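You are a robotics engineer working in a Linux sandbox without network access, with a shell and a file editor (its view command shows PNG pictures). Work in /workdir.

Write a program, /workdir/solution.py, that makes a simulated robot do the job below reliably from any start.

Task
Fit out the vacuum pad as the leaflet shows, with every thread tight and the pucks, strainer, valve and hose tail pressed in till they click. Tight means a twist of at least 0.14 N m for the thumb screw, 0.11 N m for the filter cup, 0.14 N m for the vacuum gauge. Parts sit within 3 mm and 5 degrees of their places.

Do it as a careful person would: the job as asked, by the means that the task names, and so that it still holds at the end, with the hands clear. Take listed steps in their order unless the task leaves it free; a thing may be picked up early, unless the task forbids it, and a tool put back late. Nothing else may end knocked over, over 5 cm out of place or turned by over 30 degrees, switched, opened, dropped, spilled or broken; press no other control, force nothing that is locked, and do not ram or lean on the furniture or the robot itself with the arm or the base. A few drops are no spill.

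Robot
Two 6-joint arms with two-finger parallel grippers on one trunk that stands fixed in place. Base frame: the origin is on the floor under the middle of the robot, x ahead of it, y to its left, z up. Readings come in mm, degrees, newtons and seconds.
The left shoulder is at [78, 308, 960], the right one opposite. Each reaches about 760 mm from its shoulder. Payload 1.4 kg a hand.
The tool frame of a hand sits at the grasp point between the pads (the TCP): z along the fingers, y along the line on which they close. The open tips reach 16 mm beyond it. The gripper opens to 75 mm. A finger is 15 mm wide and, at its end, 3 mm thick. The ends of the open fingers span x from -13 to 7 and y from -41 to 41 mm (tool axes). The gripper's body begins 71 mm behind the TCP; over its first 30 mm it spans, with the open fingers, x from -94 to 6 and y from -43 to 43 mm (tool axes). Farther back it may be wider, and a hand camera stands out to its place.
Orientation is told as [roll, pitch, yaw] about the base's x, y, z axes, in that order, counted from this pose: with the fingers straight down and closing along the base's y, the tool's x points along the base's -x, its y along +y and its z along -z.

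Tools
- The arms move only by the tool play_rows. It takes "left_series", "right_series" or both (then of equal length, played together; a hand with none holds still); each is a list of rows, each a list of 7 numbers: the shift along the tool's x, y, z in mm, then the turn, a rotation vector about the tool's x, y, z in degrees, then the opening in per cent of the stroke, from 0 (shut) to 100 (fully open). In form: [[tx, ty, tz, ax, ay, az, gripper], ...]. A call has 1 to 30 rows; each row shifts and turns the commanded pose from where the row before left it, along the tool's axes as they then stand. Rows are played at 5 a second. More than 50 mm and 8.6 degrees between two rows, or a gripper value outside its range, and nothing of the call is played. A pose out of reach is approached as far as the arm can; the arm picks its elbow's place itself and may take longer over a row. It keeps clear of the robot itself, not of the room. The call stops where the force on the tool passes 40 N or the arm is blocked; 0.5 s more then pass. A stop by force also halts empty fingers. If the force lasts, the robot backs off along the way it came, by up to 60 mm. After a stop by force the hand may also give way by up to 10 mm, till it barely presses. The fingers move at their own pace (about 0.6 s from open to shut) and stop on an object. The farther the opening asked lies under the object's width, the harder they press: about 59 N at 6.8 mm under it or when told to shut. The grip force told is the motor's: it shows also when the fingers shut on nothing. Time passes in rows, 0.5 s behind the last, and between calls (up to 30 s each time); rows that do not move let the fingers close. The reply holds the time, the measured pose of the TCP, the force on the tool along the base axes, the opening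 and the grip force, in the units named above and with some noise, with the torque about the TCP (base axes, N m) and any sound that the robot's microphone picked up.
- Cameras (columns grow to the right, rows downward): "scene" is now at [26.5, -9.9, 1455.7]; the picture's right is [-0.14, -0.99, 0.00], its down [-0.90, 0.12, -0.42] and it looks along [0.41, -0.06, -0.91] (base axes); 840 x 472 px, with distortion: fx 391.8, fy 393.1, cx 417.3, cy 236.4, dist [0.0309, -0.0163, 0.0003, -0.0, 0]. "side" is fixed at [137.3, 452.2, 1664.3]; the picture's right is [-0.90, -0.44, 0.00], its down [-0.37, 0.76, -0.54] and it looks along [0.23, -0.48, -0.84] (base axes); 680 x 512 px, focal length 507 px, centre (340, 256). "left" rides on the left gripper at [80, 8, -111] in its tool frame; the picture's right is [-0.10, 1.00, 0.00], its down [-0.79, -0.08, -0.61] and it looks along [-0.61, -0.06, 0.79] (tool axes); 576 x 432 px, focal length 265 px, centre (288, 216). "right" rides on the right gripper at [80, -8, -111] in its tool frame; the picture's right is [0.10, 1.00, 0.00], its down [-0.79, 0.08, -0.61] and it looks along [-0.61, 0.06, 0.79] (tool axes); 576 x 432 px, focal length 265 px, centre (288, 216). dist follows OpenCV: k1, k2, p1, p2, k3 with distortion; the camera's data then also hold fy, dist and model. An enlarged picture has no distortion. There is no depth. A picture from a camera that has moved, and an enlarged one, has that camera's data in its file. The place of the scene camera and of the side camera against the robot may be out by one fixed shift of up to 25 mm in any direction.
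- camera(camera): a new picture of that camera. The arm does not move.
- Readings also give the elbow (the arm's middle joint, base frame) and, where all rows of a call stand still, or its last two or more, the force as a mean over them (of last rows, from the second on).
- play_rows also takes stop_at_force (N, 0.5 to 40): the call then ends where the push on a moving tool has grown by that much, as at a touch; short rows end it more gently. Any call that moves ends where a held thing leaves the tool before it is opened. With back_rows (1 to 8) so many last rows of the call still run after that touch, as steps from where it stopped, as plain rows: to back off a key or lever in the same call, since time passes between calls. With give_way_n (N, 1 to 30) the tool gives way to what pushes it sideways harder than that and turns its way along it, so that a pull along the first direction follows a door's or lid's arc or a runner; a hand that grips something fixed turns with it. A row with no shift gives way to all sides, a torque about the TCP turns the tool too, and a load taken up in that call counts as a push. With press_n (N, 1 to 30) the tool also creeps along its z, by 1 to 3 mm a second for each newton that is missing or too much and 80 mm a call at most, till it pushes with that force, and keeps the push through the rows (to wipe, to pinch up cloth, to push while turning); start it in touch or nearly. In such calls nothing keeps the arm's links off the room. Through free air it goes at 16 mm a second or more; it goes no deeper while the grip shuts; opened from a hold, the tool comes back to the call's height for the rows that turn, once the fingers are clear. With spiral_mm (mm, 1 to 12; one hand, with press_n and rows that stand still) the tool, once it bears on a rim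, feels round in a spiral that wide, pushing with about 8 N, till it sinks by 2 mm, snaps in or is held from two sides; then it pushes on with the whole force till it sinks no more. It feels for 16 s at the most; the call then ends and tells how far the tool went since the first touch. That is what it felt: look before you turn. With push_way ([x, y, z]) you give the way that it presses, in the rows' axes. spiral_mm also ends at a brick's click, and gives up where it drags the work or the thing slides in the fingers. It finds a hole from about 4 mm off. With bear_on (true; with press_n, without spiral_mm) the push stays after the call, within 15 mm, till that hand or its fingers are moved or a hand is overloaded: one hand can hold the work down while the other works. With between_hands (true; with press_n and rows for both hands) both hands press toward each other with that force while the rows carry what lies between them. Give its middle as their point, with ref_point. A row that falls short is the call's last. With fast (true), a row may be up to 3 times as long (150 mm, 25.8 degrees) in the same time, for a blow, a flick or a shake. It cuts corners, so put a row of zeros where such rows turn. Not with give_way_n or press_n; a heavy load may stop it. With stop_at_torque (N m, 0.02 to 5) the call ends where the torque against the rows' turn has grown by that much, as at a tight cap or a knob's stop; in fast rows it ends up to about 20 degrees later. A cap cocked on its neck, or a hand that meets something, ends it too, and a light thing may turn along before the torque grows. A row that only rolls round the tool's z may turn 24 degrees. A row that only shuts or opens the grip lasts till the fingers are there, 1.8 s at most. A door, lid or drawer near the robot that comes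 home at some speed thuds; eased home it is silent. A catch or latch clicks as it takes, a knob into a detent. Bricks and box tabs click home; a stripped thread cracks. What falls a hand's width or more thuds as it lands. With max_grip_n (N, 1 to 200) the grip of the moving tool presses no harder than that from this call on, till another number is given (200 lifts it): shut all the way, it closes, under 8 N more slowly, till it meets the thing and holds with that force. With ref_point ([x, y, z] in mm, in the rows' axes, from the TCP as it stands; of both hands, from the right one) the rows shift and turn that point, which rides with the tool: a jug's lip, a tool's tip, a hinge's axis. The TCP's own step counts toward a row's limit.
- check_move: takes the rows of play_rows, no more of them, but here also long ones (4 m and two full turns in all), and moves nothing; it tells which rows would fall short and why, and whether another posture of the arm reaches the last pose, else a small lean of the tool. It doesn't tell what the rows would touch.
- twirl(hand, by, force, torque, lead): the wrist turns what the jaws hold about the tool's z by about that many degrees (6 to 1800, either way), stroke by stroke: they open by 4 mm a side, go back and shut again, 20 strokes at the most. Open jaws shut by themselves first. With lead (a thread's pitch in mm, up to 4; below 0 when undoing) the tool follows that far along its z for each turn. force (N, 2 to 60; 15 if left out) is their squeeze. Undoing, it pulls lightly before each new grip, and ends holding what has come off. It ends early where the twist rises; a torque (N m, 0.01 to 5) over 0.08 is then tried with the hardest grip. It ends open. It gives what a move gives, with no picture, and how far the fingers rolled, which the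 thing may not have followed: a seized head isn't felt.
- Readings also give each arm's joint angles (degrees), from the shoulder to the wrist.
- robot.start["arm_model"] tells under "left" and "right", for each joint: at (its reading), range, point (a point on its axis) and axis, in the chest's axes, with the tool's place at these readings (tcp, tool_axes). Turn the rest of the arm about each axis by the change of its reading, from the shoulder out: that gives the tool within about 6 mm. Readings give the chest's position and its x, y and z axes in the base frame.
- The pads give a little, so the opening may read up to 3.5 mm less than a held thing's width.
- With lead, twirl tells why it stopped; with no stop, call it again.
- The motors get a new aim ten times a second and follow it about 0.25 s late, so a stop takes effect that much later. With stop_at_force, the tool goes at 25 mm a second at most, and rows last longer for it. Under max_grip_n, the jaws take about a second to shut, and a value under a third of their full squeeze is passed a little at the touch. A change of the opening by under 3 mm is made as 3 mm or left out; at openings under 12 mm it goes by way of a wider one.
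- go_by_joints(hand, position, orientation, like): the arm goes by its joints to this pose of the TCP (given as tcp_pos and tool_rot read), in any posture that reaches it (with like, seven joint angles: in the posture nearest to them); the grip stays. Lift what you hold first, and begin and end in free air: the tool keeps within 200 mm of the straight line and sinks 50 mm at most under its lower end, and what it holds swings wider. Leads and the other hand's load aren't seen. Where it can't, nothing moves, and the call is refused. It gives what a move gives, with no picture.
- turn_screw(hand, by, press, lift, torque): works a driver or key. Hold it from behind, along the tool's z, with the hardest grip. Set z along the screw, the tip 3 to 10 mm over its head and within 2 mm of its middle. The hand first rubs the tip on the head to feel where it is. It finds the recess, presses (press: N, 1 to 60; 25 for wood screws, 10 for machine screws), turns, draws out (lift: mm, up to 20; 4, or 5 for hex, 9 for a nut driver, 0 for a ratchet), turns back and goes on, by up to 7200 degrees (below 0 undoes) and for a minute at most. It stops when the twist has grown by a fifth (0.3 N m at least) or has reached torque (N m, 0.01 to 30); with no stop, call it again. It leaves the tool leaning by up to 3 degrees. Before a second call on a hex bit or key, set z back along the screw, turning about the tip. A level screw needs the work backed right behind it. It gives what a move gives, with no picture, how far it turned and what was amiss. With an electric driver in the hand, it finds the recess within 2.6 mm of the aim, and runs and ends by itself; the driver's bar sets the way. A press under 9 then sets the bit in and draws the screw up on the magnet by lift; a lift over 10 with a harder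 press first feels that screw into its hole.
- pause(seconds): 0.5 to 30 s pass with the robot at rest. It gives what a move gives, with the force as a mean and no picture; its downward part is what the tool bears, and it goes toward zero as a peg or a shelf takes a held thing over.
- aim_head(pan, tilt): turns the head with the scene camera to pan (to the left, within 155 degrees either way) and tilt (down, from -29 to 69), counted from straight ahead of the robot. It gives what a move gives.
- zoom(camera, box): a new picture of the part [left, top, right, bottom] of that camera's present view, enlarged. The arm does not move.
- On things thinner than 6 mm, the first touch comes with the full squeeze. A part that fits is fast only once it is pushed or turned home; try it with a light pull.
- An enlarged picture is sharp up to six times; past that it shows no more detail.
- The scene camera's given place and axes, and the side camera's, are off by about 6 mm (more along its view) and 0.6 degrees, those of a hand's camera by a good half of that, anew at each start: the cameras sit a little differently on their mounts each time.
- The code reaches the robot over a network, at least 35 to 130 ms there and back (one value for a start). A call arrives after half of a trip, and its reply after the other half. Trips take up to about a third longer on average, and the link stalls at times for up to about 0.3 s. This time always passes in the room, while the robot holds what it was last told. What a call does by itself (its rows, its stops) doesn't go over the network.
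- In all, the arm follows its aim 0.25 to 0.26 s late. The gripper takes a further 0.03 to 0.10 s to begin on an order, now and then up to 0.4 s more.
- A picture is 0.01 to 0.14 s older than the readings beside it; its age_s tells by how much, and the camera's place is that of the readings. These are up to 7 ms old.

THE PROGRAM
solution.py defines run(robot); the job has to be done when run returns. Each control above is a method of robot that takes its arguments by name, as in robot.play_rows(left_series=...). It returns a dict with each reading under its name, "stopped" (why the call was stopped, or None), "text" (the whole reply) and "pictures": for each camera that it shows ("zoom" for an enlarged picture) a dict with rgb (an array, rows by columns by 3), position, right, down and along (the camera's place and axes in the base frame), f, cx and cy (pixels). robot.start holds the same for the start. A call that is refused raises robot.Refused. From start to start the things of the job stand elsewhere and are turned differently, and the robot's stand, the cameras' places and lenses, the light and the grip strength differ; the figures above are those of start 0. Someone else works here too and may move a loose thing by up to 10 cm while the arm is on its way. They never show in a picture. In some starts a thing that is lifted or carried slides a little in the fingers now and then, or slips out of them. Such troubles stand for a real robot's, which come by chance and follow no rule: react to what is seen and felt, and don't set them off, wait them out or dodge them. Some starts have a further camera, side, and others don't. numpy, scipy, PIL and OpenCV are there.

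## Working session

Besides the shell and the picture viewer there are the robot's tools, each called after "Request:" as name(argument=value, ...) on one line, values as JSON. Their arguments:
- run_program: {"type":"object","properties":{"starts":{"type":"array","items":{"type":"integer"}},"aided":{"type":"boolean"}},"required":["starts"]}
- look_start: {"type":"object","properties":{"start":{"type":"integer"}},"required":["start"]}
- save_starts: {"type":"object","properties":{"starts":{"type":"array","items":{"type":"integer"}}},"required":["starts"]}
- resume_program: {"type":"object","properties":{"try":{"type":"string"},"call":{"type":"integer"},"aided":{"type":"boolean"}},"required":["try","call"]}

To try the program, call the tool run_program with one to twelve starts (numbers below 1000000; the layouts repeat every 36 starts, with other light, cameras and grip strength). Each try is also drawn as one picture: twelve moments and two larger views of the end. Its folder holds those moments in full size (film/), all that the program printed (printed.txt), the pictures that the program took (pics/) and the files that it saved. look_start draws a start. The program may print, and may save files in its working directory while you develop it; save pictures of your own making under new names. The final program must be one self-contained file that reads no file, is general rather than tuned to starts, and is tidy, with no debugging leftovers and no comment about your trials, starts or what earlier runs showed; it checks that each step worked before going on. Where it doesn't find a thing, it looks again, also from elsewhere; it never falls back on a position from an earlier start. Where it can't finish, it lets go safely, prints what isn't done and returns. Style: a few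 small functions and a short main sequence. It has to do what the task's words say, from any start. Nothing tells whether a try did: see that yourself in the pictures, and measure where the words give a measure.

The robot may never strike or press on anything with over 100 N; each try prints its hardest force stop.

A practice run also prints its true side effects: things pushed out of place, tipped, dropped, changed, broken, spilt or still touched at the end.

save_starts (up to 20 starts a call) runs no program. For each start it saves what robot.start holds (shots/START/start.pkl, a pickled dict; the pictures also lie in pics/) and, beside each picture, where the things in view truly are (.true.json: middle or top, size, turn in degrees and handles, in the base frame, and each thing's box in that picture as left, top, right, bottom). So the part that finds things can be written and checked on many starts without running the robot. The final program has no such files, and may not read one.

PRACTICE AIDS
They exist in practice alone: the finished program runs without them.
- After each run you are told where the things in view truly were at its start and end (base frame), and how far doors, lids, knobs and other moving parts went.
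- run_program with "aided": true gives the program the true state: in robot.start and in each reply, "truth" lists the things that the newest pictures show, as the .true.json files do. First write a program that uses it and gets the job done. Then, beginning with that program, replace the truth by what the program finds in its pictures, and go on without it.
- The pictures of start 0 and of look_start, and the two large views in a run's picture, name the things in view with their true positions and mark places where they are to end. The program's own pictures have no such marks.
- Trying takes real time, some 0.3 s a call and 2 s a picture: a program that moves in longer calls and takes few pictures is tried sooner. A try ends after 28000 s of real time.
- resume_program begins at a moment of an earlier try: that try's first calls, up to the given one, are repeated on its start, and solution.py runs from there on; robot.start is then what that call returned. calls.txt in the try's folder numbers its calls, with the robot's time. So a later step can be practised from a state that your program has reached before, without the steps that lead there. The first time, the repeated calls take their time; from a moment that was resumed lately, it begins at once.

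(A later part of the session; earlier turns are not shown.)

```bash
cd /workdir && cat src/e_arm.py src/f_plan.py
```

```text
# ---------------------------------------------------------------- the arms

# joint offsets, displacement of the base, displacement of the camera, sag under gravity
ERROR_SIZES = np.array([3, 3, 3, 3, 3, 5] + [8, 8, 8, 0.8, 0.8, 0.8] + [3, 3, 4, 0.4, 0.4, 0.4] + [0.6] * 4)
FRICTION = np.array([0.2, 0.7, 0.6, 0.42, 0.4, 0.42])  # degrees by which each joint trails its command
STIFFNESS = np.array([80, 80, 80, 10, 10, 10])  # N m per radian


class Link:
    """The robot, with its latest readings."""

    def __init__(self, robot):
        self.robot, self.reply, self.clicks = robot, robot.start, 0

    def call(self, control, **arguments):
        try:
            reply = getattr(self.robot, control)(**arguments)
        except self.robot.Refused as refusal:
            raise Trouble(f"{control} was refused: {refusal}") from refusal
        if "left_tcp_pos" in reply:
            self.reply = reply
            self.clicks += "snap" in reply["text"]
            for line in reply["text"].split("\n"):  # DEBUG
                if "heard" in line: note("   <<", line)  # DEBUG
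        return reply

    def zoom(self, camera, middle, width, size):
        """An enlarged picture about a pixel, kept within a picture of that size."""
        extent = np.minimum(np.rint(width * size / size[0]), size)
        corner = np.rint(np.clip(middle - extent / 2, 0, size - extent))
        return self.call("zoom", camera=camera, box=[int(k) for k in (*corner, *(corner + extent))])["pictures"]["zoom"]


class Hand:
    """One arm, with a model of how its true pose differs from its readings."""

    def __init__(self, link, name):
        self.link, self.name, self.side = link, name, SIDES[name]
        self.forget()
        self.white, self.opening = np.full(3, 200.0), 75.0
        self.lags = np.array([-FRICTION, FRICTION])  # of the joints, going down and going up
        self.wanted = self.way = np.zeros(6)  # the joint angles that the last move was to end at, and their way there
        self.aim, self.anchored, self.parked = self.read_pose(), False, False
        self.held = self.hold = self.width = None  # the thing in the fingers, its pose in the tool's frame, its width
        self.source = None  # the tool's pose as it took that thing
        self.lens = view_of(link.robot.start["pictures"][name])
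        s = self.side
        axes = np.array([[0.0973 * s, -0.7875, -0.6086], [0.9952, 0.0768 * s, 0.0597 * s], [0, -0.6116, 0.7912]])
        self.mount = pose([80.5, -8 * s, -111], Rotation.from_matrix(axes).as_matrix())

    def forget(self):
        self.errors, self.sightings = np.zeros(len(ERROR_SIZES)), []

    def reading(self, what):
        return self.link.reply[f"{self.name}_{what}"]

    def joints(self):
        return np.delete(self.reading("joint angles"), 2)

    def read_pose(self):
        axes = Rotation.from_euler("xyz", self.reading("tool_rot"), degrees=True).as_matrix()
        return pose(self.reading("tcp_pos"), axes @ DOWN)

    def truly(self, read, errors=None):
        """The true tool pose for a pose as read."""
        errors = self.errors if errors is None else errors
        q = inverse(self.side, read)[0]
        upper, fore, hand = np.moveaxis(np.sin(np.radians(np.cumsum(q[..., 1:4], -1))), -1, 0)
        zero, (a, b, c, d) = 0 * upper, errors[18:]
        sag = np.stack([zero, a * (upper + 0.6 * fore), b * fore, c * hand, d * np.cos(np.radians(q[..., 4])), zero], -1)
        return self.base(errors) @ forward(self.side, q + errors[:6] + sag) @ inv(forward(self.side, q)) @ read

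    def base(self, errors):
        return about([430, 0, 780], step(errors[6:12]))

    def as_read(self, true):
        read = true
        for _ in range(4):
            read = read @ inv(self.truly(read)) @ true
        return read

    def reach(self, true):
        """Joint readings for true tool poses, and their margin to the limits."""
        a, b = self.errors[18:20]
        return inverse(self.side, inv(self.base(self.errors)) @ true, self.errors[:6] + [0, 1.2 * a, b, 0, 0, 0])

    def pose(self):
        return self.truly(self.read_pose())

    def camera_mount(self, errors=None):
        return self.mount @ step((self.errors if errors is None else errors)[12:18])

    def learn(self, seen):
        """Refit the error model, given the camera's true pose at the present readings."""
        self.sightings.append((self.read_pose(), seen))
        reads, cameras = (np.array(column) for column in zip(*self.sightings))

        def misfit(x):
            errors = x * ERROR_SIZES
            apart = gap(self.truly(reads, errors) @ self.camera_mount(errors), cameras)
            return np.concatenate([(apart / [0.6, 0.6, 0.5, 0.12, 0.12, 0.12]).ravel(), x])

        self.errors = least_squares(misfit, self.errors / ERROR_SIZES, loss="soft_l1", f_scale=2, max_nfev=15).x * ERROR_SIZES

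    def fingers(self):
        return [Thing("finger", self.pose() @ pose(way * self.reading("grip_width") / 2 * Y), FINGERS[way]) for way in (1, -1)]

    def look(self, point=None, half=0):
        """A view from the hand's camera, enlarged to half mm around the point if one is given."""
        C = self.pose() @ self.camera_mount()
        if point is None:
            picture = self.link.call("camera", camera=self.name)["pictures"][self.name]
        else:
            whole = View(self.lens.rgb, C, self.lens.focal, self.lens.centre)
            width = max(2 * half * whole.scale(point) * 1.4, whole.size[0] / 6)
            picture = self.link.zoom(self.name, whole.project(point), width, whole.size)
        view = view_of(picture, C)
        view.white = self.white
        return view

    def go(self, read):
        """Go to a pose (as read) by the joints, after which the commanded pose is known exactly."""
        angles = Rotation.from_matrix(read[:3, :3] @ DOWN).as_euler("xyz", degrees=True)
        reply = self.link.call("go_by_joints", hand=self.name, position=read[:3, 3].tolist(), orientation=angles.tolist(),
                               like=np.insert(inverse(self.side, read)[0], 2, 0).tolist())
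        self.anchored, self.parked = not reply["stopped"], False
        self.aim = read if self.anchored else self.read_pose()

    def play(self, aims, openings=None, **options):
        """Command these poses (as read) one after the other, splitting steps that are too long for a row."""
        rows = []
        for aim, self.opening in zip(aims, [self.opening] * len(aims) if openings is None else openings):
            way = gap(self.aim, aim)
            count = int(max(norm(way[:3]) / 49, norm(way[3:]) / 8.5) / (3 if options.get("fast") else 1)) + 1
            for target in [self.aim @ step(way * (k + 1) / count) for k in range(count)]:
                row = gap(self.aim, target)
                rows.append([*row[:3].round(1), *row[3:].round(2), min(100, self.opening / 0.75)])  # as fine as the robot takes it
                self.aim, self.parked = self.aim @ step(np.array(rows[-1][:6])), False
        for start in range(0, len(rows), 30):
            reply = self.link.call("play_rows", **{f"{self.name}_series": np.array(rows[start:start + 30]).tolist()}, **options)
            if reply["stopped"]:
                self.aim, self.anchored = self.read_pose(), False
                break
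        if self.held is not None:
            self.held.T = self.pose() @ self.hold
        if reply["stopped"] and "stop_at_torque" not in options:
            raise Trouble(reply["stopped"])
        return reply

    def lead(self, poses, push=(0, 0, 0)):
        """Commands for true poses that lead each joint by its friction and by what it gives under the push (N)."""
        reads = self.as_read(poses)
        q = inverse(self.side, reads)[0]
        motion = np.diff(np.vstack([self.joints(), q]), axis=0)
        for k in range(1, len(q)):
            motion[k] += 0.6 * motion[k - 1]
        tips = forward(self.side, q[:, None] + np.vstack([np.zeros(6), np.eye(6) * 0.01]))[..., :3, 3]
        levers = (tips[:, 1:] - tips[:, :1]) / np.radians(0.01) / 1000
        weight = WEIGHTS.get(self.held.kind, 0) if self.held else 0
        way = np.clip(motion / 0.25, -1, 1)
        self.wanted, self.way = q[-1], way[-1]
        ahead = self.lags[0] + (self.lags[1] - self.lags[0]) * (1 + way) / 2
        ahead += np.degrees((levers * (push + weight * Z)[..., None, :]).sum(-1) / STIFFNESS)
        return forward(self.side, q + ahead) @ inv(forward(self.side, q)) @ reads

    def follow(self, poses, push=(0, 0, 0), rest=1, **options):
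        aims = self.lead(np.array(poses), push)
        return self.play(np.concatenate([aims] + [aims[-1:]] * rest), **options)

    def line(self, target, pace=25, turning=7.5, **options):
        """Go straight to a true pose with at most pace mm and turning degrees to a row."""
        here = self.pose()
        way = gap(here, target)
        count = int(max(norm(way[:3]) / pace, norm(way[3:]) / turning)) + 1
        shares = np.arange(1, count + 1)[:, None] / count
        return self.follow(here @ pose(shares * way[:3]) @ turn(shares * way[3:]), **options)

    def adapt(self):
        """After a move through free air, correct the lags by what the joints have fallen short."""
        short = (self.wanted - inverse(self.side, self.read_pose())[0]).clip(-0.6, 0.6)
        self.lags += 0.15 * short * (np.outer([-1, 1], self.way) > 0.9)

    def settle(self, target, tolerance=1.5):
        """Come down on a true pose from just above it, and again if the joints' friction leaves the tool off it."""
        aim = target
        for _ in range(4):
            self.line(hover(aim, 10), 12, rest=0)
            self.line(aim, 3)
            self.adapt()
            left = (target - self.pose())[:3, 3]
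            note("  settle", left)  # DEBUG
            if norm(left) < tolerance:
                break
            aim = pose(0.4 * left) @ aim

    def grip(self, opening, force=200):
        """Open or shut the fingers; returns how wide they then are."""
        self.play([self.aim], [opening], max_grip_n=force)
        return self.reading("grip_width")

    def travel(self, target, relief, opening=None):
        """Swing to a true pose along the joints, raised as far as the things on the way call for."""
        ends = inverse(self.side, np.array([self.read_pose(), self.as_read(target)]))[0]
        points = hand_skin(self.opening)
        if self.held:
            points = np.vstack([points, carry(self.hold, self.held.shape.skin)])

        def raised(shares, angles):
            q = ends[0] + np.outer(shares, ends[1] - ends[0]) + np.outer(angles, [0, -1, 0, 1, 0, 0])
            return forward(self.side, np.clip(q, LOWEST + 2, HIGHEST - 2))

        for angle in range(0, 40, 2):
            placed = carry(self.truly(raised(np.linspace(0, 1, 50), [angle])), points)
            if (placed[..., 2] - relief.under(placed)[..., -1]).min() > 10:
                break
        across = int(2 + (abs(ends[1] - ends[0]) / [8, 8, 8, 13, 13, 15]).max())
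        ramp = ease(np.arange(1, angle // 3 + 2) / (angle // 3 + 1)) * angle if angle else []
        shares = [0] * len(ramp) + [*ease(np.arange(1, across + 1) / across)] + [1] * len(ramp)
        angles = [*ramp] + [angle] * across + [angle - a for a in ramp]
        self.opening = self.opening if opening is None else opening
        self.follow(self.truly(raised(shares, angles)), fast=True)
        if not self.anchored:
            self.go(self.aim)
        if norm(gap(self.read_pose(), self.aim)[:3]) > 25:
            self.anchored = False
            note("aim", gap(self.read_pose(), self.aim), self.joints(), ends)  # DEBUG
            raise Trouble(f"the {self.name} arm did not get to its aim")
        self.adapt()

    def park(self, relief=None):
        """Move out of the head camera's view."""
        place = pose([150, -480 * self.side, 1000], DOWN)
        if not self.parked:
            if relief:
                self.travel(self.truly(place), relief)
            else:
                self.go(place)
            self.parked = True


# ---------------------------------------------------------------- choosing grasps

HOVER = 45  # how far above a grasp the hand arrives and leaves
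RESTAGE = 10  # the cost of setting a part down to take it anew, on the scale of the costs below
ROOM_COSTS = np.array([np.inf, 9, 5, 2.5, 1, 0])
SPINS, HALF_TURNS = turn(Z, np.arange(0, 360, 15)), turn(np.vstack([np.zeros(3), Z, X, Y]), 180)
ROUND = {  # heights and widths at which the fingers may close on the round parts, the best first
    "puck": [(4, 20), (-6, 6)], "strainer": [(3.5, 19), (-6, 11)], "screw": [(26, 22), (8, 13)], "gauge": [(21, 42)],
    "hose tail": [(7, 15), (25, 8.4)], "valve": [(23, 20), (8, 16)], "cartridge": [(17, 18)], "cup": [(28, 36)],
}
Grasp = collections.namedtuple("Grasp", "cost hand tool width opening")
Grips = collections.namedtuple("Grips", "T width cost")  # tool poses in a part's frame


def symmetries(kind):
    if kind == "cartridge":
        return np.vstack([SPINS, SPINS @ about(12 * Z, turn(X, 180))])
    return SPINS if kind in ROUND else HALF_TURNS[:{"manifold": 1, "fence": 2}.get(kind, 4)]


def waists(kind):
    """Where the fingers may close on a part: a frame whose y is their way, the width, a cost, the pitches about y."""
    shape, around, above = SHAPES[kind], np.arange(-180, 180, 10), np.arange(-50, 51, 10)
    if kind in ROUND:
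        return ([(pose(height * Z), width, rank, around) for rank, (height, width) in enumerate(ROUND[kind])]
                + [(T, np.ptp(shape.corners[:, 2]), 5, [90]) for T in pose(shape.middle) @ turn(X, [90, -90])])
    if kind == "manifold":
        return [(pose([x, 0, 18]) @ T, 36, abs(x) / 15, above) for x in (-32, -20, 18, 30) for T in HALF_TURNS[:2]]
    if kind == "fence":
        return [(pose([x, 0, 27]), 16, abs(x) / 20, above) for x in range(-50, 51, 25)]
    places = shape.radius * np.array([-0.6, -0.3, 0, 0.3, 0.6])
    return [(pose(x * X) @ turn(X, roll) @ pose(2.5 * Z), width, abs(x) / 15, above)
            for x in places for roll, width in ((0, 12), (90, 13))]


@functools.cache
def grips_for(kind):
    """The grips on a part in which the fingers touch nothing of it but the waist."""
    found, profile = [], np.array(FINGER[::-1]).T
    for (frame, width, cost, pitches), (depth, risk), aside in itertools.product(
            waists(kind), ((2, 3), (4, 1), (7, 0.2), (11, 0)), (-3, 0, 3)):
        for T in frame @ turn(Y, pitches) @ pose(axes=DOWN) @ pose([aside, 0, depth - 16]):
            x, y, z = carry(inv(T), SHAPES[kind].skin).T
            if not ((z < 18) & (x < 8) & (x > np.interp(z, *profile[:2]) - 2) & (abs(y) > width / 2 + 0.5)).any():
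                found.append((T, width, cost + risk + abs(aside) / 3))
    return Grips(*map(np.array, zip(*found)))


def hover(tools, height=HOVER):
    """Tool poses drawn back upward in the plane of the fingers."""
    across = tools[..., :3, 1]
    return pose(height * unit(Z - across * across[..., 2:])) @ tools


def tool_costs(hand, tools, widths, relief):
    """How awkward each tool pose is with the fingers at these widths; infinite where it can't be taken."""
    margin = np.minimum(hand.reach(tools)[1], hand.reach(hover(tools))[1] + 2)
    points, fine = hand_skin(*widths), np.flatnonzero(margin > 1)
    fine = fine[relief.room(tools[fine], points[ConvexHull(points).vertices[::2]]) > 0]
    costs = np.full(len(tools), np.inf)
    costs[fine] = ROOM_COSTS[relief.room(tools[fine], points)] + 14 / (margin[fine] + 1)
    return costs + (angle_between(tools[:, :3, 2], -Z) / 25) ** 2


def ways(hand, kind, grips, places, relief, slack, slant=0.36):
    """For each place of a part and each grip, the cost and the tool pose of the best way to have it there.

    The fingers open by slack, and their way may be out of level by slant."""
    held = symmetries(kind)[:, None] @ grips.T
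    rise = np.tensordot(places[:, 2, :3], held[..., :3, 1:3], (1, 2))
    place, spin, grip = np.nonzero((abs(rise[..., 0]) < slant) & (rise[..., 1] < -0.3) & np.isfinite(grips.cost))
    costs = np.full(rise.shape[:3], np.inf)
    for width in np.unique(grips.width[grip]):
        index = tuple(column[grips.width[grip] == width] for column in (place, spin, grip))
        tools = places[index[0]] @ held[index[1:]]
        costs[index] = tool_costs(hand, tools, (width, width + slack), relief) + 8 * abs(tools[:, 2, 1])
    return costs.min(1), lambda place, grip: places[place] @ held[costs[place, :, grip].argmin(), grip]


def levelled(thing):
    """A part's pose; a round one is spun about its axis until its y is level."""
    if thing.kind not in ROUND:
        return thing.T
    x, y, z = thing.T[:3, 2]
    return pose(thing.T[:3, 3]) @ turn(Z, np.degrees(np.arctan2(y, x))) @ turn(Y, np.degrees(np.arccos(min(z, 1))))


def lay_downs(kind):
    """Ways to set a part down: its attitude as the fingers open, the one it comes to rest in, and how far that is."""
    if "strip" in kind:
        return [(turn(X, roll), np.eye(4), abs(roll)) for roll in (0, 30, -30)]
    if kind not in ROUND:
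        return [(np.eye(4), np.eye(4), 0)]
    rests = PARTS[kind].rests + [0] * (kind in ("cartridge", "cup"))
    return [(turn(Y, tilt), turn(Y, rest), abs(tilt - rest)) for rest in rests for tilt in {0, rest, rest + 12}]


class Route:
    """The ways of a part to its goal, straight or by way of a free spot where it is taken anew."""

    def __init__(self, hands, kind, goal, relief, spots):
        self.hands, self.kind, self.goal, self.relief, self.spots = hands, kind, goal, relief, spots

    def straight(self, hand, grips):
        """For each grip the cost of ending at the goal, and a function that gives the tool pose there."""
        if self.goal is None:
            return np.full(len(grips.T), np.inf), None
        costs, tool = ways(hand, self.kind, grips, self.goal[None], self.relief, 7, 0.1)
        slant = angle_between(grips.T[:, :3, 2], -Z)
        grazing = angle_between(grips.T[:, :3, :3] @ hand.mount[:3, 3], Z) * (self.kind not in ("cartridge", "long strip", "short strip"))
        costs = costs[0] + (np.minimum(slant, 180 - slant) / 22) ** 2 + (np.maximum(grazing - 60, 0) / 12) ** 2
        return costs, lambda grip: tool(0, grip)

    def stops(self):
        """Poses in which the part may be set down, those it then rests in, and the cost of going on from there."""
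        shape, grips, downs, rests, costs = SHAPES[self.kind], grips_for(self.kind), [], [], []
        moves = (pose(self.spots)[:, None] @ turn(Z, np.arange(0, 360, 30))).reshape(-1, 4, 4)
        for *attitude, fall in lay_downs(self.kind):
            down, rest = (moves @ pose(-carry(T, shape.middle) * [1, 1, 0] - carry(T, shape.corners)[:, 2].min() * Z) @ T
                          for T in attitude)
            ground = self.relief.under(carry(rest, shape.skin)) - moves[:, None, 2, 3:]
            flat = (ground[..., -1].max(1) < 2) & ((ground[..., 0] > -2).mean(1) > 0.8)
            downs.append(pose(Z) @ down[flat]), rests.append(rest[flat]), costs.append(np.full(flat.sum(), fall / 6))
        downs, rests, costs = map(np.concatenate, (downs, rests, costs))
        unique, index = np.unique(rests.round(3), axis=0, return_inverse=True)
        onward = 3 * RESTAGE + angle_between(unique[:, :3, 2], Z) / 8 + norm(abs(unique[:, :2, 3]) - [370, 300], axis=1) / 40
        for hand in self.hands:
            ending = grips.cost + self.straight(hand, grips)[0]
            best = np.argsort(ending)[:90]
            wanted = Grips(grips.T[best], grips.width[best], ending[best])
            onward = np.minimum(onward, (ways(hand, self.kind, wanted, unique, self.relief, 12)[0] + wanted.cost).min(1))
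        return downs, rests, RESTAGE + costs + onward[index.ravel()]

    def by_stop(self, hand, grips):
        """For each grip the cost of the way by a stop, and a function that gives the tool pose and the rest there."""
        downs, rests, onward = self.stops
        costs, tool = ways(hand, self.kind, grips, downs, self.relief, 7, 0.9 if "strip" in self.kind else 0.36)
        costs = costs + onward[:, None]
        return costs.min(0, initial=np.inf), lambda grip: (tool(costs[:, grip].argmin(), grip), rests[costs[:, grip].argmin()])

    def grasp(self, thing, relief, random):
        """The best way to take a part up: its cost, the hand, the tool pose, the width and the opening; or None."""
        grips, place, starts = grips_for(self.kind), levelled(thing)[None], []
        for hand, slack in itertools.product(self.hands, (16, 7)):
            costs, tool = ways(hand, self.kind, grips, place, relief, slack)
            starts.append((hand, slack, costs[0] + grips.cost + 20 / slack + random.uniform(0, 0.6, len(grips.T)), tool))
        onward = {hand: self.straight(hand, grips)[0] for hand in self.hands}
        least = {hand: np.min([costs for other, _, costs, _ in starts if other is hand], 0) for hand in self.hands}
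        direct = min((least[hand] + onward[hand]).min() for hand in self.hands)
        for hand in self.hands:
            if least[hand].min() + RESTAGE + 8 < direct:
                best = np.argsort(least[hand] + 100 * np.maximum(least[hand] - least[hand].min() - 14, 0))[:120]
                wanted = Grips(grips.T[best], grips.width[best], least[hand][best])
                onward[hand][best] = np.minimum(onward[hand][best], self.by_stop(hand, wanted)[0])
        hand, slack, costs, tool = min(starts, key=lambda start: (start[2] + onward[start[0]]).min())
        grip = (costs + onward[hand]).argmin()
        cost, width = costs[grip] + onward[hand][grip], grips.width[grip]
        return Grasp(cost, hand, tool(0, grip), width, width + slack) if np.isfinite(cost) else None
```

```bash
cd /workdir && cat src/g_bench.py src/i_main.py
```

```text
# ---------------------------------------------------------------- what the robot knows of the table

TABLE_EDGE = 200  # how far the table reaches from the middle of the boards toward the robot


class Bench:
    """The things on the table, in a frame that is tied to the head camera and levelled by the pad."""

    def __init__(self, robot):
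        self.link, self.random = Link(robot), np.random.default_rng(0)
        self.hands = [Hand(self.link, name) for name in SIDES]
        self.pad, self.loose, self.fitted, self.doubted = None, [], [], []
        self.upset = False  # whether a step has failed since the table was last surveyed

    def open(self):
        """Find the pad, the boards and the leaflet."""
        for hand in self.hands:
            hand.park()
        self.link.call("aim_head", pan=0, tilt=56)
        self.head = view_of(self.link.call("camera", camera="scene")["pictures"]["scene"])
        overview, view = self.photograph()
        levelling = about(view.eye, swing(self.pad.T[:3, 2], Z))
        self.head.C = overview.C = view.C = levelling @ view.C
        self.pad.T = levelling @ self.pad.T
        self.table = self.pad.T[2, 3] - PAD_HEIGHT
        middle = self.pad.middle() * [1, 1, 0] + self.table * Z
        self.boards = [find_fixture(view, f"{name} board", middle - 285 * side * Y, [self.pad]) for name, side in SIDES.items()]
        self.homes = [board.T for board in self.boards]
        self.centre = np.mean(self.homes, 0)[:3, 3]
        self.leaflet = find_fixture(overview, "leaflet", self.centre + 185 * X, [self.pad])
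        self.view, self.overview = view, overview  # DEBUG

    def things(self, *left_out):
        every = [self.pad, *self.boards, self.leaflet, *self.loose, *self.fitted]
        return [thing for thing in every if thing not in left_out and all(thing is not hand.held for hand in self.hands)]

    def relief(self, *left_out):
        return Relief(self.things(*left_out), self.table)

    def host(self, kind):
        return next(thing for thing in [self.pad, *self.fitted] if thing.kind == kind)

    def move_work(self, move):
        """Move the pad with all that is fitted to it."""
        for thing in self.pad, *self.fitted:
            thing.T = move @ thing.T

    def photograph(self):
        """An overview and a sharp view of the table from the head camera; also finds the pad in them."""
        head = self.head

        def enlarged(pixel, width):
            return view_of(self.link.zoom("scene", np.array(pixel), width, head.size), head.C)

        overview = enlarged(head.centre, head.size[0])
        if self.pad is None:
            self.pad = Thing("pad", spot_pad(overview))
            self.corners = head.project(self.pad.middle() + list(itertools.product((-260, 400), (-560, 560), [-18])))
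        low, high = np.maximum(self.corners.min(0), 0), np.minimum(self.corners.max(0), head.size)
        extent = head.size * head.focal / SHARP
        counts = np.ceil((high - low - 8) / (extent - 8)).astype(int)
        middles = itertools.product(*map(np.linspace, low + extent / 2, high - extent / 2, counts))
        view = stitch([enlarged(middle, extent[0]) for middle in middles], overview, SHARP)
        view.white = overview.white = plate_white(view, self.pad.T)
        if hasattr(self, "table"):
            pad = follow_flat(view, self.pad, self.fitted)
        else:
            pad = refine(view, self.pad, (), 14, (0.5, 0.5, 2), 16, (10, 1))
            pad = refine(view, pad, (), 4, (0.2, 0.2, 0.5), 4, (10, 1))
        self.move_work(pad.T @ inv(self.pad.T))
        return overview, view

    def survey(self):
        """Bring the places of all things up to date with the head camera."""
        for hand in self.hands:
            hand.park(self.relief())
        _, view = self.photograph()
        for board in self.boards:
            board.T = follow_flat(view, board, [self.pad]).T
        ground, known, self.loose = [self.pad, *self.boards, *self.fitted], self.loose, []
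        for thing in known:
            seen = locate(view, thing.kind, thing.T[None], 6, ground, (2, 2), 1, self.loose)
            if seen.quality > PARTS[thing.kind].sure - 0.06:
                self.loose.append(thing if norm(seen.middle() - thing.middle()) < 4 else seen)
        self.find_parts(view)
        self.view = view  # DEBUG
        shot("survey", view, self.things(self.leaflet))  # DEBUG

    def find_parts(self, view):
        """Look in a view for the parts that are neither fitted nor known to lie somewhere."""
        ground = [self.pad, *self.boards]
        relief = Relief(ground + self.fitted, self.table)
        points = view.on_level(np.mgrid[:view.size[0], :view.size[1]].T, self.table + 5) - self.centre
        free = (points[..., 0] > 5 - TABLE_EDGE) & (points[..., 0] < 330) & (abs(points[..., 1]) < 560)
        free &= ~cover(view, [self.leaflet], 5) & (cv2.erode(view.rgb.max(2), np.ones((9, 9))) > 0)
        maps = clue_maps(view, view.scale(self.centre))
        maps["whiter"] *= ~cover(view, [Thing("plate", self.pad.T)], 2)
        for kind, part in PARTS.items():
            for _ in range(part.count - sum(thing.kind == kind for thing in self.loose + self.fitted)):
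                taken = self.loose + self.fitted
                clue = sum(maps[name] for name in part.clues) * (free & ~cover(view, taken, 2))
                thing = find_part(view, kind, clue, ground, relief, taken, [other for other in self.doubted if other.kind == kind])
                if thing:
                    self.loose.append(thing)
                    note("found", kind, thing.quality, thing.middle() - self.table * Z, angle_between(thing.T[:3, 2], Z))  # DEBUG

    def spots(self, relief, keep_out=0):
        """A few free, level places within easy reach, at least keep_out to the side of the pad's middle."""
        grid = np.mgrid[self.centre[0] - TABLE_EDGE + 60:560:20, -560:561:20, :1].reshape(3, -1).T
        disc = np.vstack([radius * SPINS[:, :3, 0] for radius in (0, 12, 24, 36)])
        heights = relief.under(grid[:, None] + disc)
        grid[:, 2] = heights[:, 0, 0]
        level = (heights[..., -1].max(1) - heights[..., 0].min(1) < 2) & (grid[:, 2] < self.table + PAD_HEIGHT + 2)
        grid = grid[level & (abs(grid[:, 1] - self.pad.middle()[1]) >= keep_out) & (abs(grid[:, 1] - self.centre[1]) < 520)]
        chosen = []
        for aim in itertools.product((330, 430), (-430, -280, -130, 130, 280, 430), [0]):
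            chosen += [norm((grid - aim)[:, :2], axis=1).argmin()] if len(grid) else []
        return grid[np.unique(chosen).astype(int)]

    def route(self, kind, goal, *left_out, keep_out=0):
        relief = self.relief(*left_out)
        return Route(self.hands, kind, goal, relief, self.spots(relief, keep_out))

    def nearest_hand(self, point):
        return min(self.hands, key=lambda hand: norm(point - arm_base(hand.side)))

    def outlooks(self, hand, point, distances, lean, relief):
        """Some tool poses from which the hand's camera sees the point."""
        random, n = self.random, 6000
        leans = turn(random.uniform(-lean, lean, (n, 3)) * [1, 1, 0]) @ turn(Z, random.uniform(-180, 180, n))
        ahead = carry(hand.mount, random.uniform(*distances, (n, 1)) * unit(np.array([0, -0.3, 1])))
        poses = pose(point) @ leans @ pose(axes=DOWN) @ pose(-ahead)
        poses = poses[hand.reach(poses)[1] > 8][:800]
        return poses[relief.room(pose([10, 0, -25]) @ poses, hand_skin(75)) == len(Relief.MARGINS)]

    def tour(self, hand, point, count, relief):
        """Outlooks on a point that are as unlike each other as may be, in a handy order."""
        poses = self.outlooks(hand, point, (190, 270), 32, relief)
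        if len(poses) < count:
            return poses
        q = hand.reach(poses)[0] * [2, 1, 1, 1, 1.5, 0.6]
        chosen = [abs(hand.reach(poses)[0] - hand.joints()).max(1).argmin()]
        while len(chosen) < count:
            chosen.append(np.min([norm(q - q[k], axis=1) for k in chosen], 0).argmax())
        for k in range(1, count):
            chosen[k:] = sorted(chosen[k:], key=lambda other: abs(q[other] - q[chosen[k - 1]]).max())
        return poses[chosen]

    def calibrate(self, hand, board):
        """Learn the arm's errors from its camera's views of the pad and of the board on its side."""
        relief = Relief(self.things(), self.table + 85)
        for _ in range(3):
            hand.forget()
            misses = []
            for fixture, count in (self.pad, 8), (board, 3):
                for target in self.tour(hand, fixture.middle() + 15 * Z, count, relief):
                    hand.travel(target, relief)
                    view, seen = hand.look(), Thing(fixture.kind, fixture.T)
                    if len(hand.sightings) < 4:
                        view.white = plate_white(view, self.pad.T)
                        seen = search(view, seen, hand.fingers(), 55)
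                    seen = refine(view, seen, hand.fingers(), 18, 3, 8, (10, 10))
                    misses.append(norm(seen.middle() - fixture.middle()))
                    if seen.quality > 0.6 and (len(hand.sightings) < 4 or misses[-1] < 12):
                        hand.learn(fixture.T @ inv(seen.T) @ view.C)
                        if fixture is self.pad:
                            hand.white = 350 * unit(plate_white(view, seen.T))
            note("calibrated", hand.name, np.array(misses), len(hand.sightings))  # DEBUG
            if len(hand.sightings) > 6 and np.median(misses[4:]) < 5:
                return hand.park(relief)
        raise Trouble(f"the {hand.name} hand's camera does not make out the pad")

    def use(self, hand):
        """Get the other arm out of the way."""
        for other in self.hands:
            if other is not hand and not other.parked:
                other.park(self.relief())

    def visit(self, hand, thing):
        """A close view of a thing, from as steeply above as the hand can get."""
        relief, point = self.relief(), thing.middle()
        poses = self.outlooks(hand, point, 150 + thing.shape.radius + np.array([0, 40]), 55, relief)
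        if not len(poses):
            raise Trouble(f"the {thing.kind} is out of the {hand.name} hand's sight")
        slant = angle_between((poses @ hand.mount)[:, :3, 3] - point, Z)
        self.use(hand)
        hand.travel(poses[(np.maximum(slant, 22) + abs(hand.reach(poses)[0] - hand.joints()).max(1) / 6).argmin()], relief, 60)
        return hand.look(point, thing.shape.radius + 28)

    def around(self, hand, thing):
        """What may hide a thing from the hand's camera."""
        near = [other for other in self.things(thing, self.leaflet)
                if norm(other.middle() - thing.middle()) < other.shape.radius + thing.shape.radius + 15]
        return hand.fingers() + near

    def confirm(self, thing, seen):
        """Take over the pose in which a loose part was seen, or give the part up as lost."""
        note(" seen", thing.kind, seen.quality, seen.middle() - thing.middle(), angle_between(seen.T[:3, 2], Z))  # DEBUG
        if seen.quality < PARTS[thing.kind].sure - 0.15:
            self.loose.remove(thing)
            self.doubted.append(thing)
            raise Trouble(f"the {thing.kind} is not where it was")
        thing.T = seen.T

    def inspect(self, hand, thing):
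        """Make out from close by how a loose part lies."""
        view = self.visit(hand, thing)
        seen = recognise(view, thing, self.around(hand, thing), self.relief(thing))
        shot("inspect", view, [seen], thing=thing, others=self.around(hand, thing), head=self.view)  # DEBUG
        self.confirm(thing, seen)

    def sight_held(self, hand, view):
        """Correct where the held part sits in the fingers, between which it may have turned or slid."""
        held, tool = hand.held, hand.pose()

        def located(pitches, play):
            poses = tool @ about(12 * Z, turn(Y, pitches)) @ hand.hold
            return locate(view, held.kind, poses, 4, hand.fingers(), (1.5, 0.4, 1.5, 0.05, play, 0.2), 2, axes=tool[:3, :3])

        kept, turned = located([0], 0.6), located([0, 5, -5, 10, -10, 17, -17, 25, -25], 5)
        seen = turned if turned.quality > kept.quality + 0.04 else kept
        note(" held", seen.quality, gap(hand.hold, inv(tool) @ seen.T))  # DEBUG
        if seen.quality > 0.4:
            held.T, hand.hold = seen.T, inv(tool) @ seen.T

    def sight_work(self, hand, kind, point, half=80):
        """A view of a point of the work, in which its pad or manifold and any held part are located again."""
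        view, host = hand.look(point, half), self.host(kind)
        others = hand.fingers() + [thing for thing in (*self.fitted, hand.held) if thing and thing is not host]
        seen = refine(view, host, others, 12, (0, 0, 0.8), 0, (3, 3, 1.5, 0.3, 0.3, 0.7))
        note(" work", kind, seen.quality, gap(host.T, seen.T))  # DEBUG
        if seen.quality < 0.5:
            shot("lost work", view, [seen])  # DEBUG
            raise Trouble(f"the {kind} is not where it was")
        self.move_work(seen.T @ inv(host.T))
        if hand.held:
            self.sight_held(hand, view)
            shot("aim", view, [host, hand.held], others=others)  # DEBUG
        return view


# ---------------------------------------------------------------- the job

def leaflet_steps():
    return [
        Seat("manifold", "pad", (0, -109, -17), 0, slide_in, rest_home),
        *(Seat("screw", "pad", (x, -145, -11), 14, peck_in, screw_home) for x in (40, -40)),
        *(Seat("puck", "pad", (x, y, 0), 9, peck_in, click_home) for x, y in PUCK_HOLES),
        Seat("strainer", "pad", (0, 0, 0), 9, peck_in, click_home),
        Seat("long strip", "pad", (0, 60, 1.5), 0, lay_in, rest_home, yaw=180),
        *(Seat("short strip", "pad", (x, 1, 1.5), 0, lay_in, rest_home, yaw=90) for x in (75, -75)),
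        Seat("long strip", "pad", (0, -60, 1.5), 0, lay_in, rest_home, yaw=180),
        Seat("fence", "pad", (114, 0, -17), 12, peck_in, press_home, yaw=90),
        Seat("cartridge", "manifold", (-28, 0, 30), 11, peck_in, press_home),
        Seat("cup", "manifold", (-28, 0, 24), 30, peck_in, screw_home),
        Seat("gauge", "manifold", (22, 0, 24), 11, peck_in, screw_home),
        Seat("hose tail", "manifold", (-67, 0, 24), 11, peck_in, click_home),
        Seat("valve", "manifold", (66.5, 0, 24), 11, peck_in, click_home),
    ]


def fit_part(bench, seat):
    """Bring a part onto its seat, unless it is there already, and make it fast."""
    if seat.thing is None:
        hand = fetch(bench, seat)
        seat.clicks = bench.link.clicks
        seat.put(bench, hand, seat)
        seat.thing = let_go(hand)
        bench.loose.remove(seat.thing)
        bench.fitted.append(seat.thing)
    else:
        hand = bench.nearest_hand(seat.thing.middle())
        bench.visit(hand, seat.thing)
    if seat.fasten is not rest_home:
        measure(bench, hand, seat)
    seat.done = seat.fasten(bench, hand, seat)
    if not seat.done:
        raise Trouble(f"the {seat.kind} is not fast yet")


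def prepare(bench):
    """Clear the pad's way and draw it near."""
    pad = bench.pad.middle()
    for thing in list(bench.loose):
        points = carry(thing.T, thing.shape.corners)
        if pad[0] > 394 and (abs(points[:, 1] - pad[1]) < 140)[points[:, 0] < pad[0] + 100].any():
            route = bench.route(thing.kind, None, thing, keep_out=200)
            set_down(bench, take(bench, thing, route), route)
    draw_near(bench)


def recover(bench):
    """Lay down what a hand still holds, get the hands clear and look at the table anew."""
    for hand in bench.hands:
        if not hand.parked:
            if hand.held and abs(hand.reading("grip_width") - hand.width) < 4:
                hand.line(hover(hand.pose()), 12)
                set_down(bench, hand, bench.route(hand.held.kind, None, keep_out=200))
            else:
                hand.width = min(hand.reading("grip_width"), 60)
                let_go(hand)
    bench.survey()


def persist(bench, action, *arguments, tries=4):
    """Do something, recovering and trying again after trouble; returns whether it got done."""
    for attempt in range(tries):
        try:
            if attempt or bench.upset:
                recover(bench)
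            bench.upset = False
            action(bench, *arguments)
            return True
        except Trouble as trouble:
            bench.upset = True
            note("TROUBLE", trouble, bench.link.reply["time"])  # DEBUG
    return False
```

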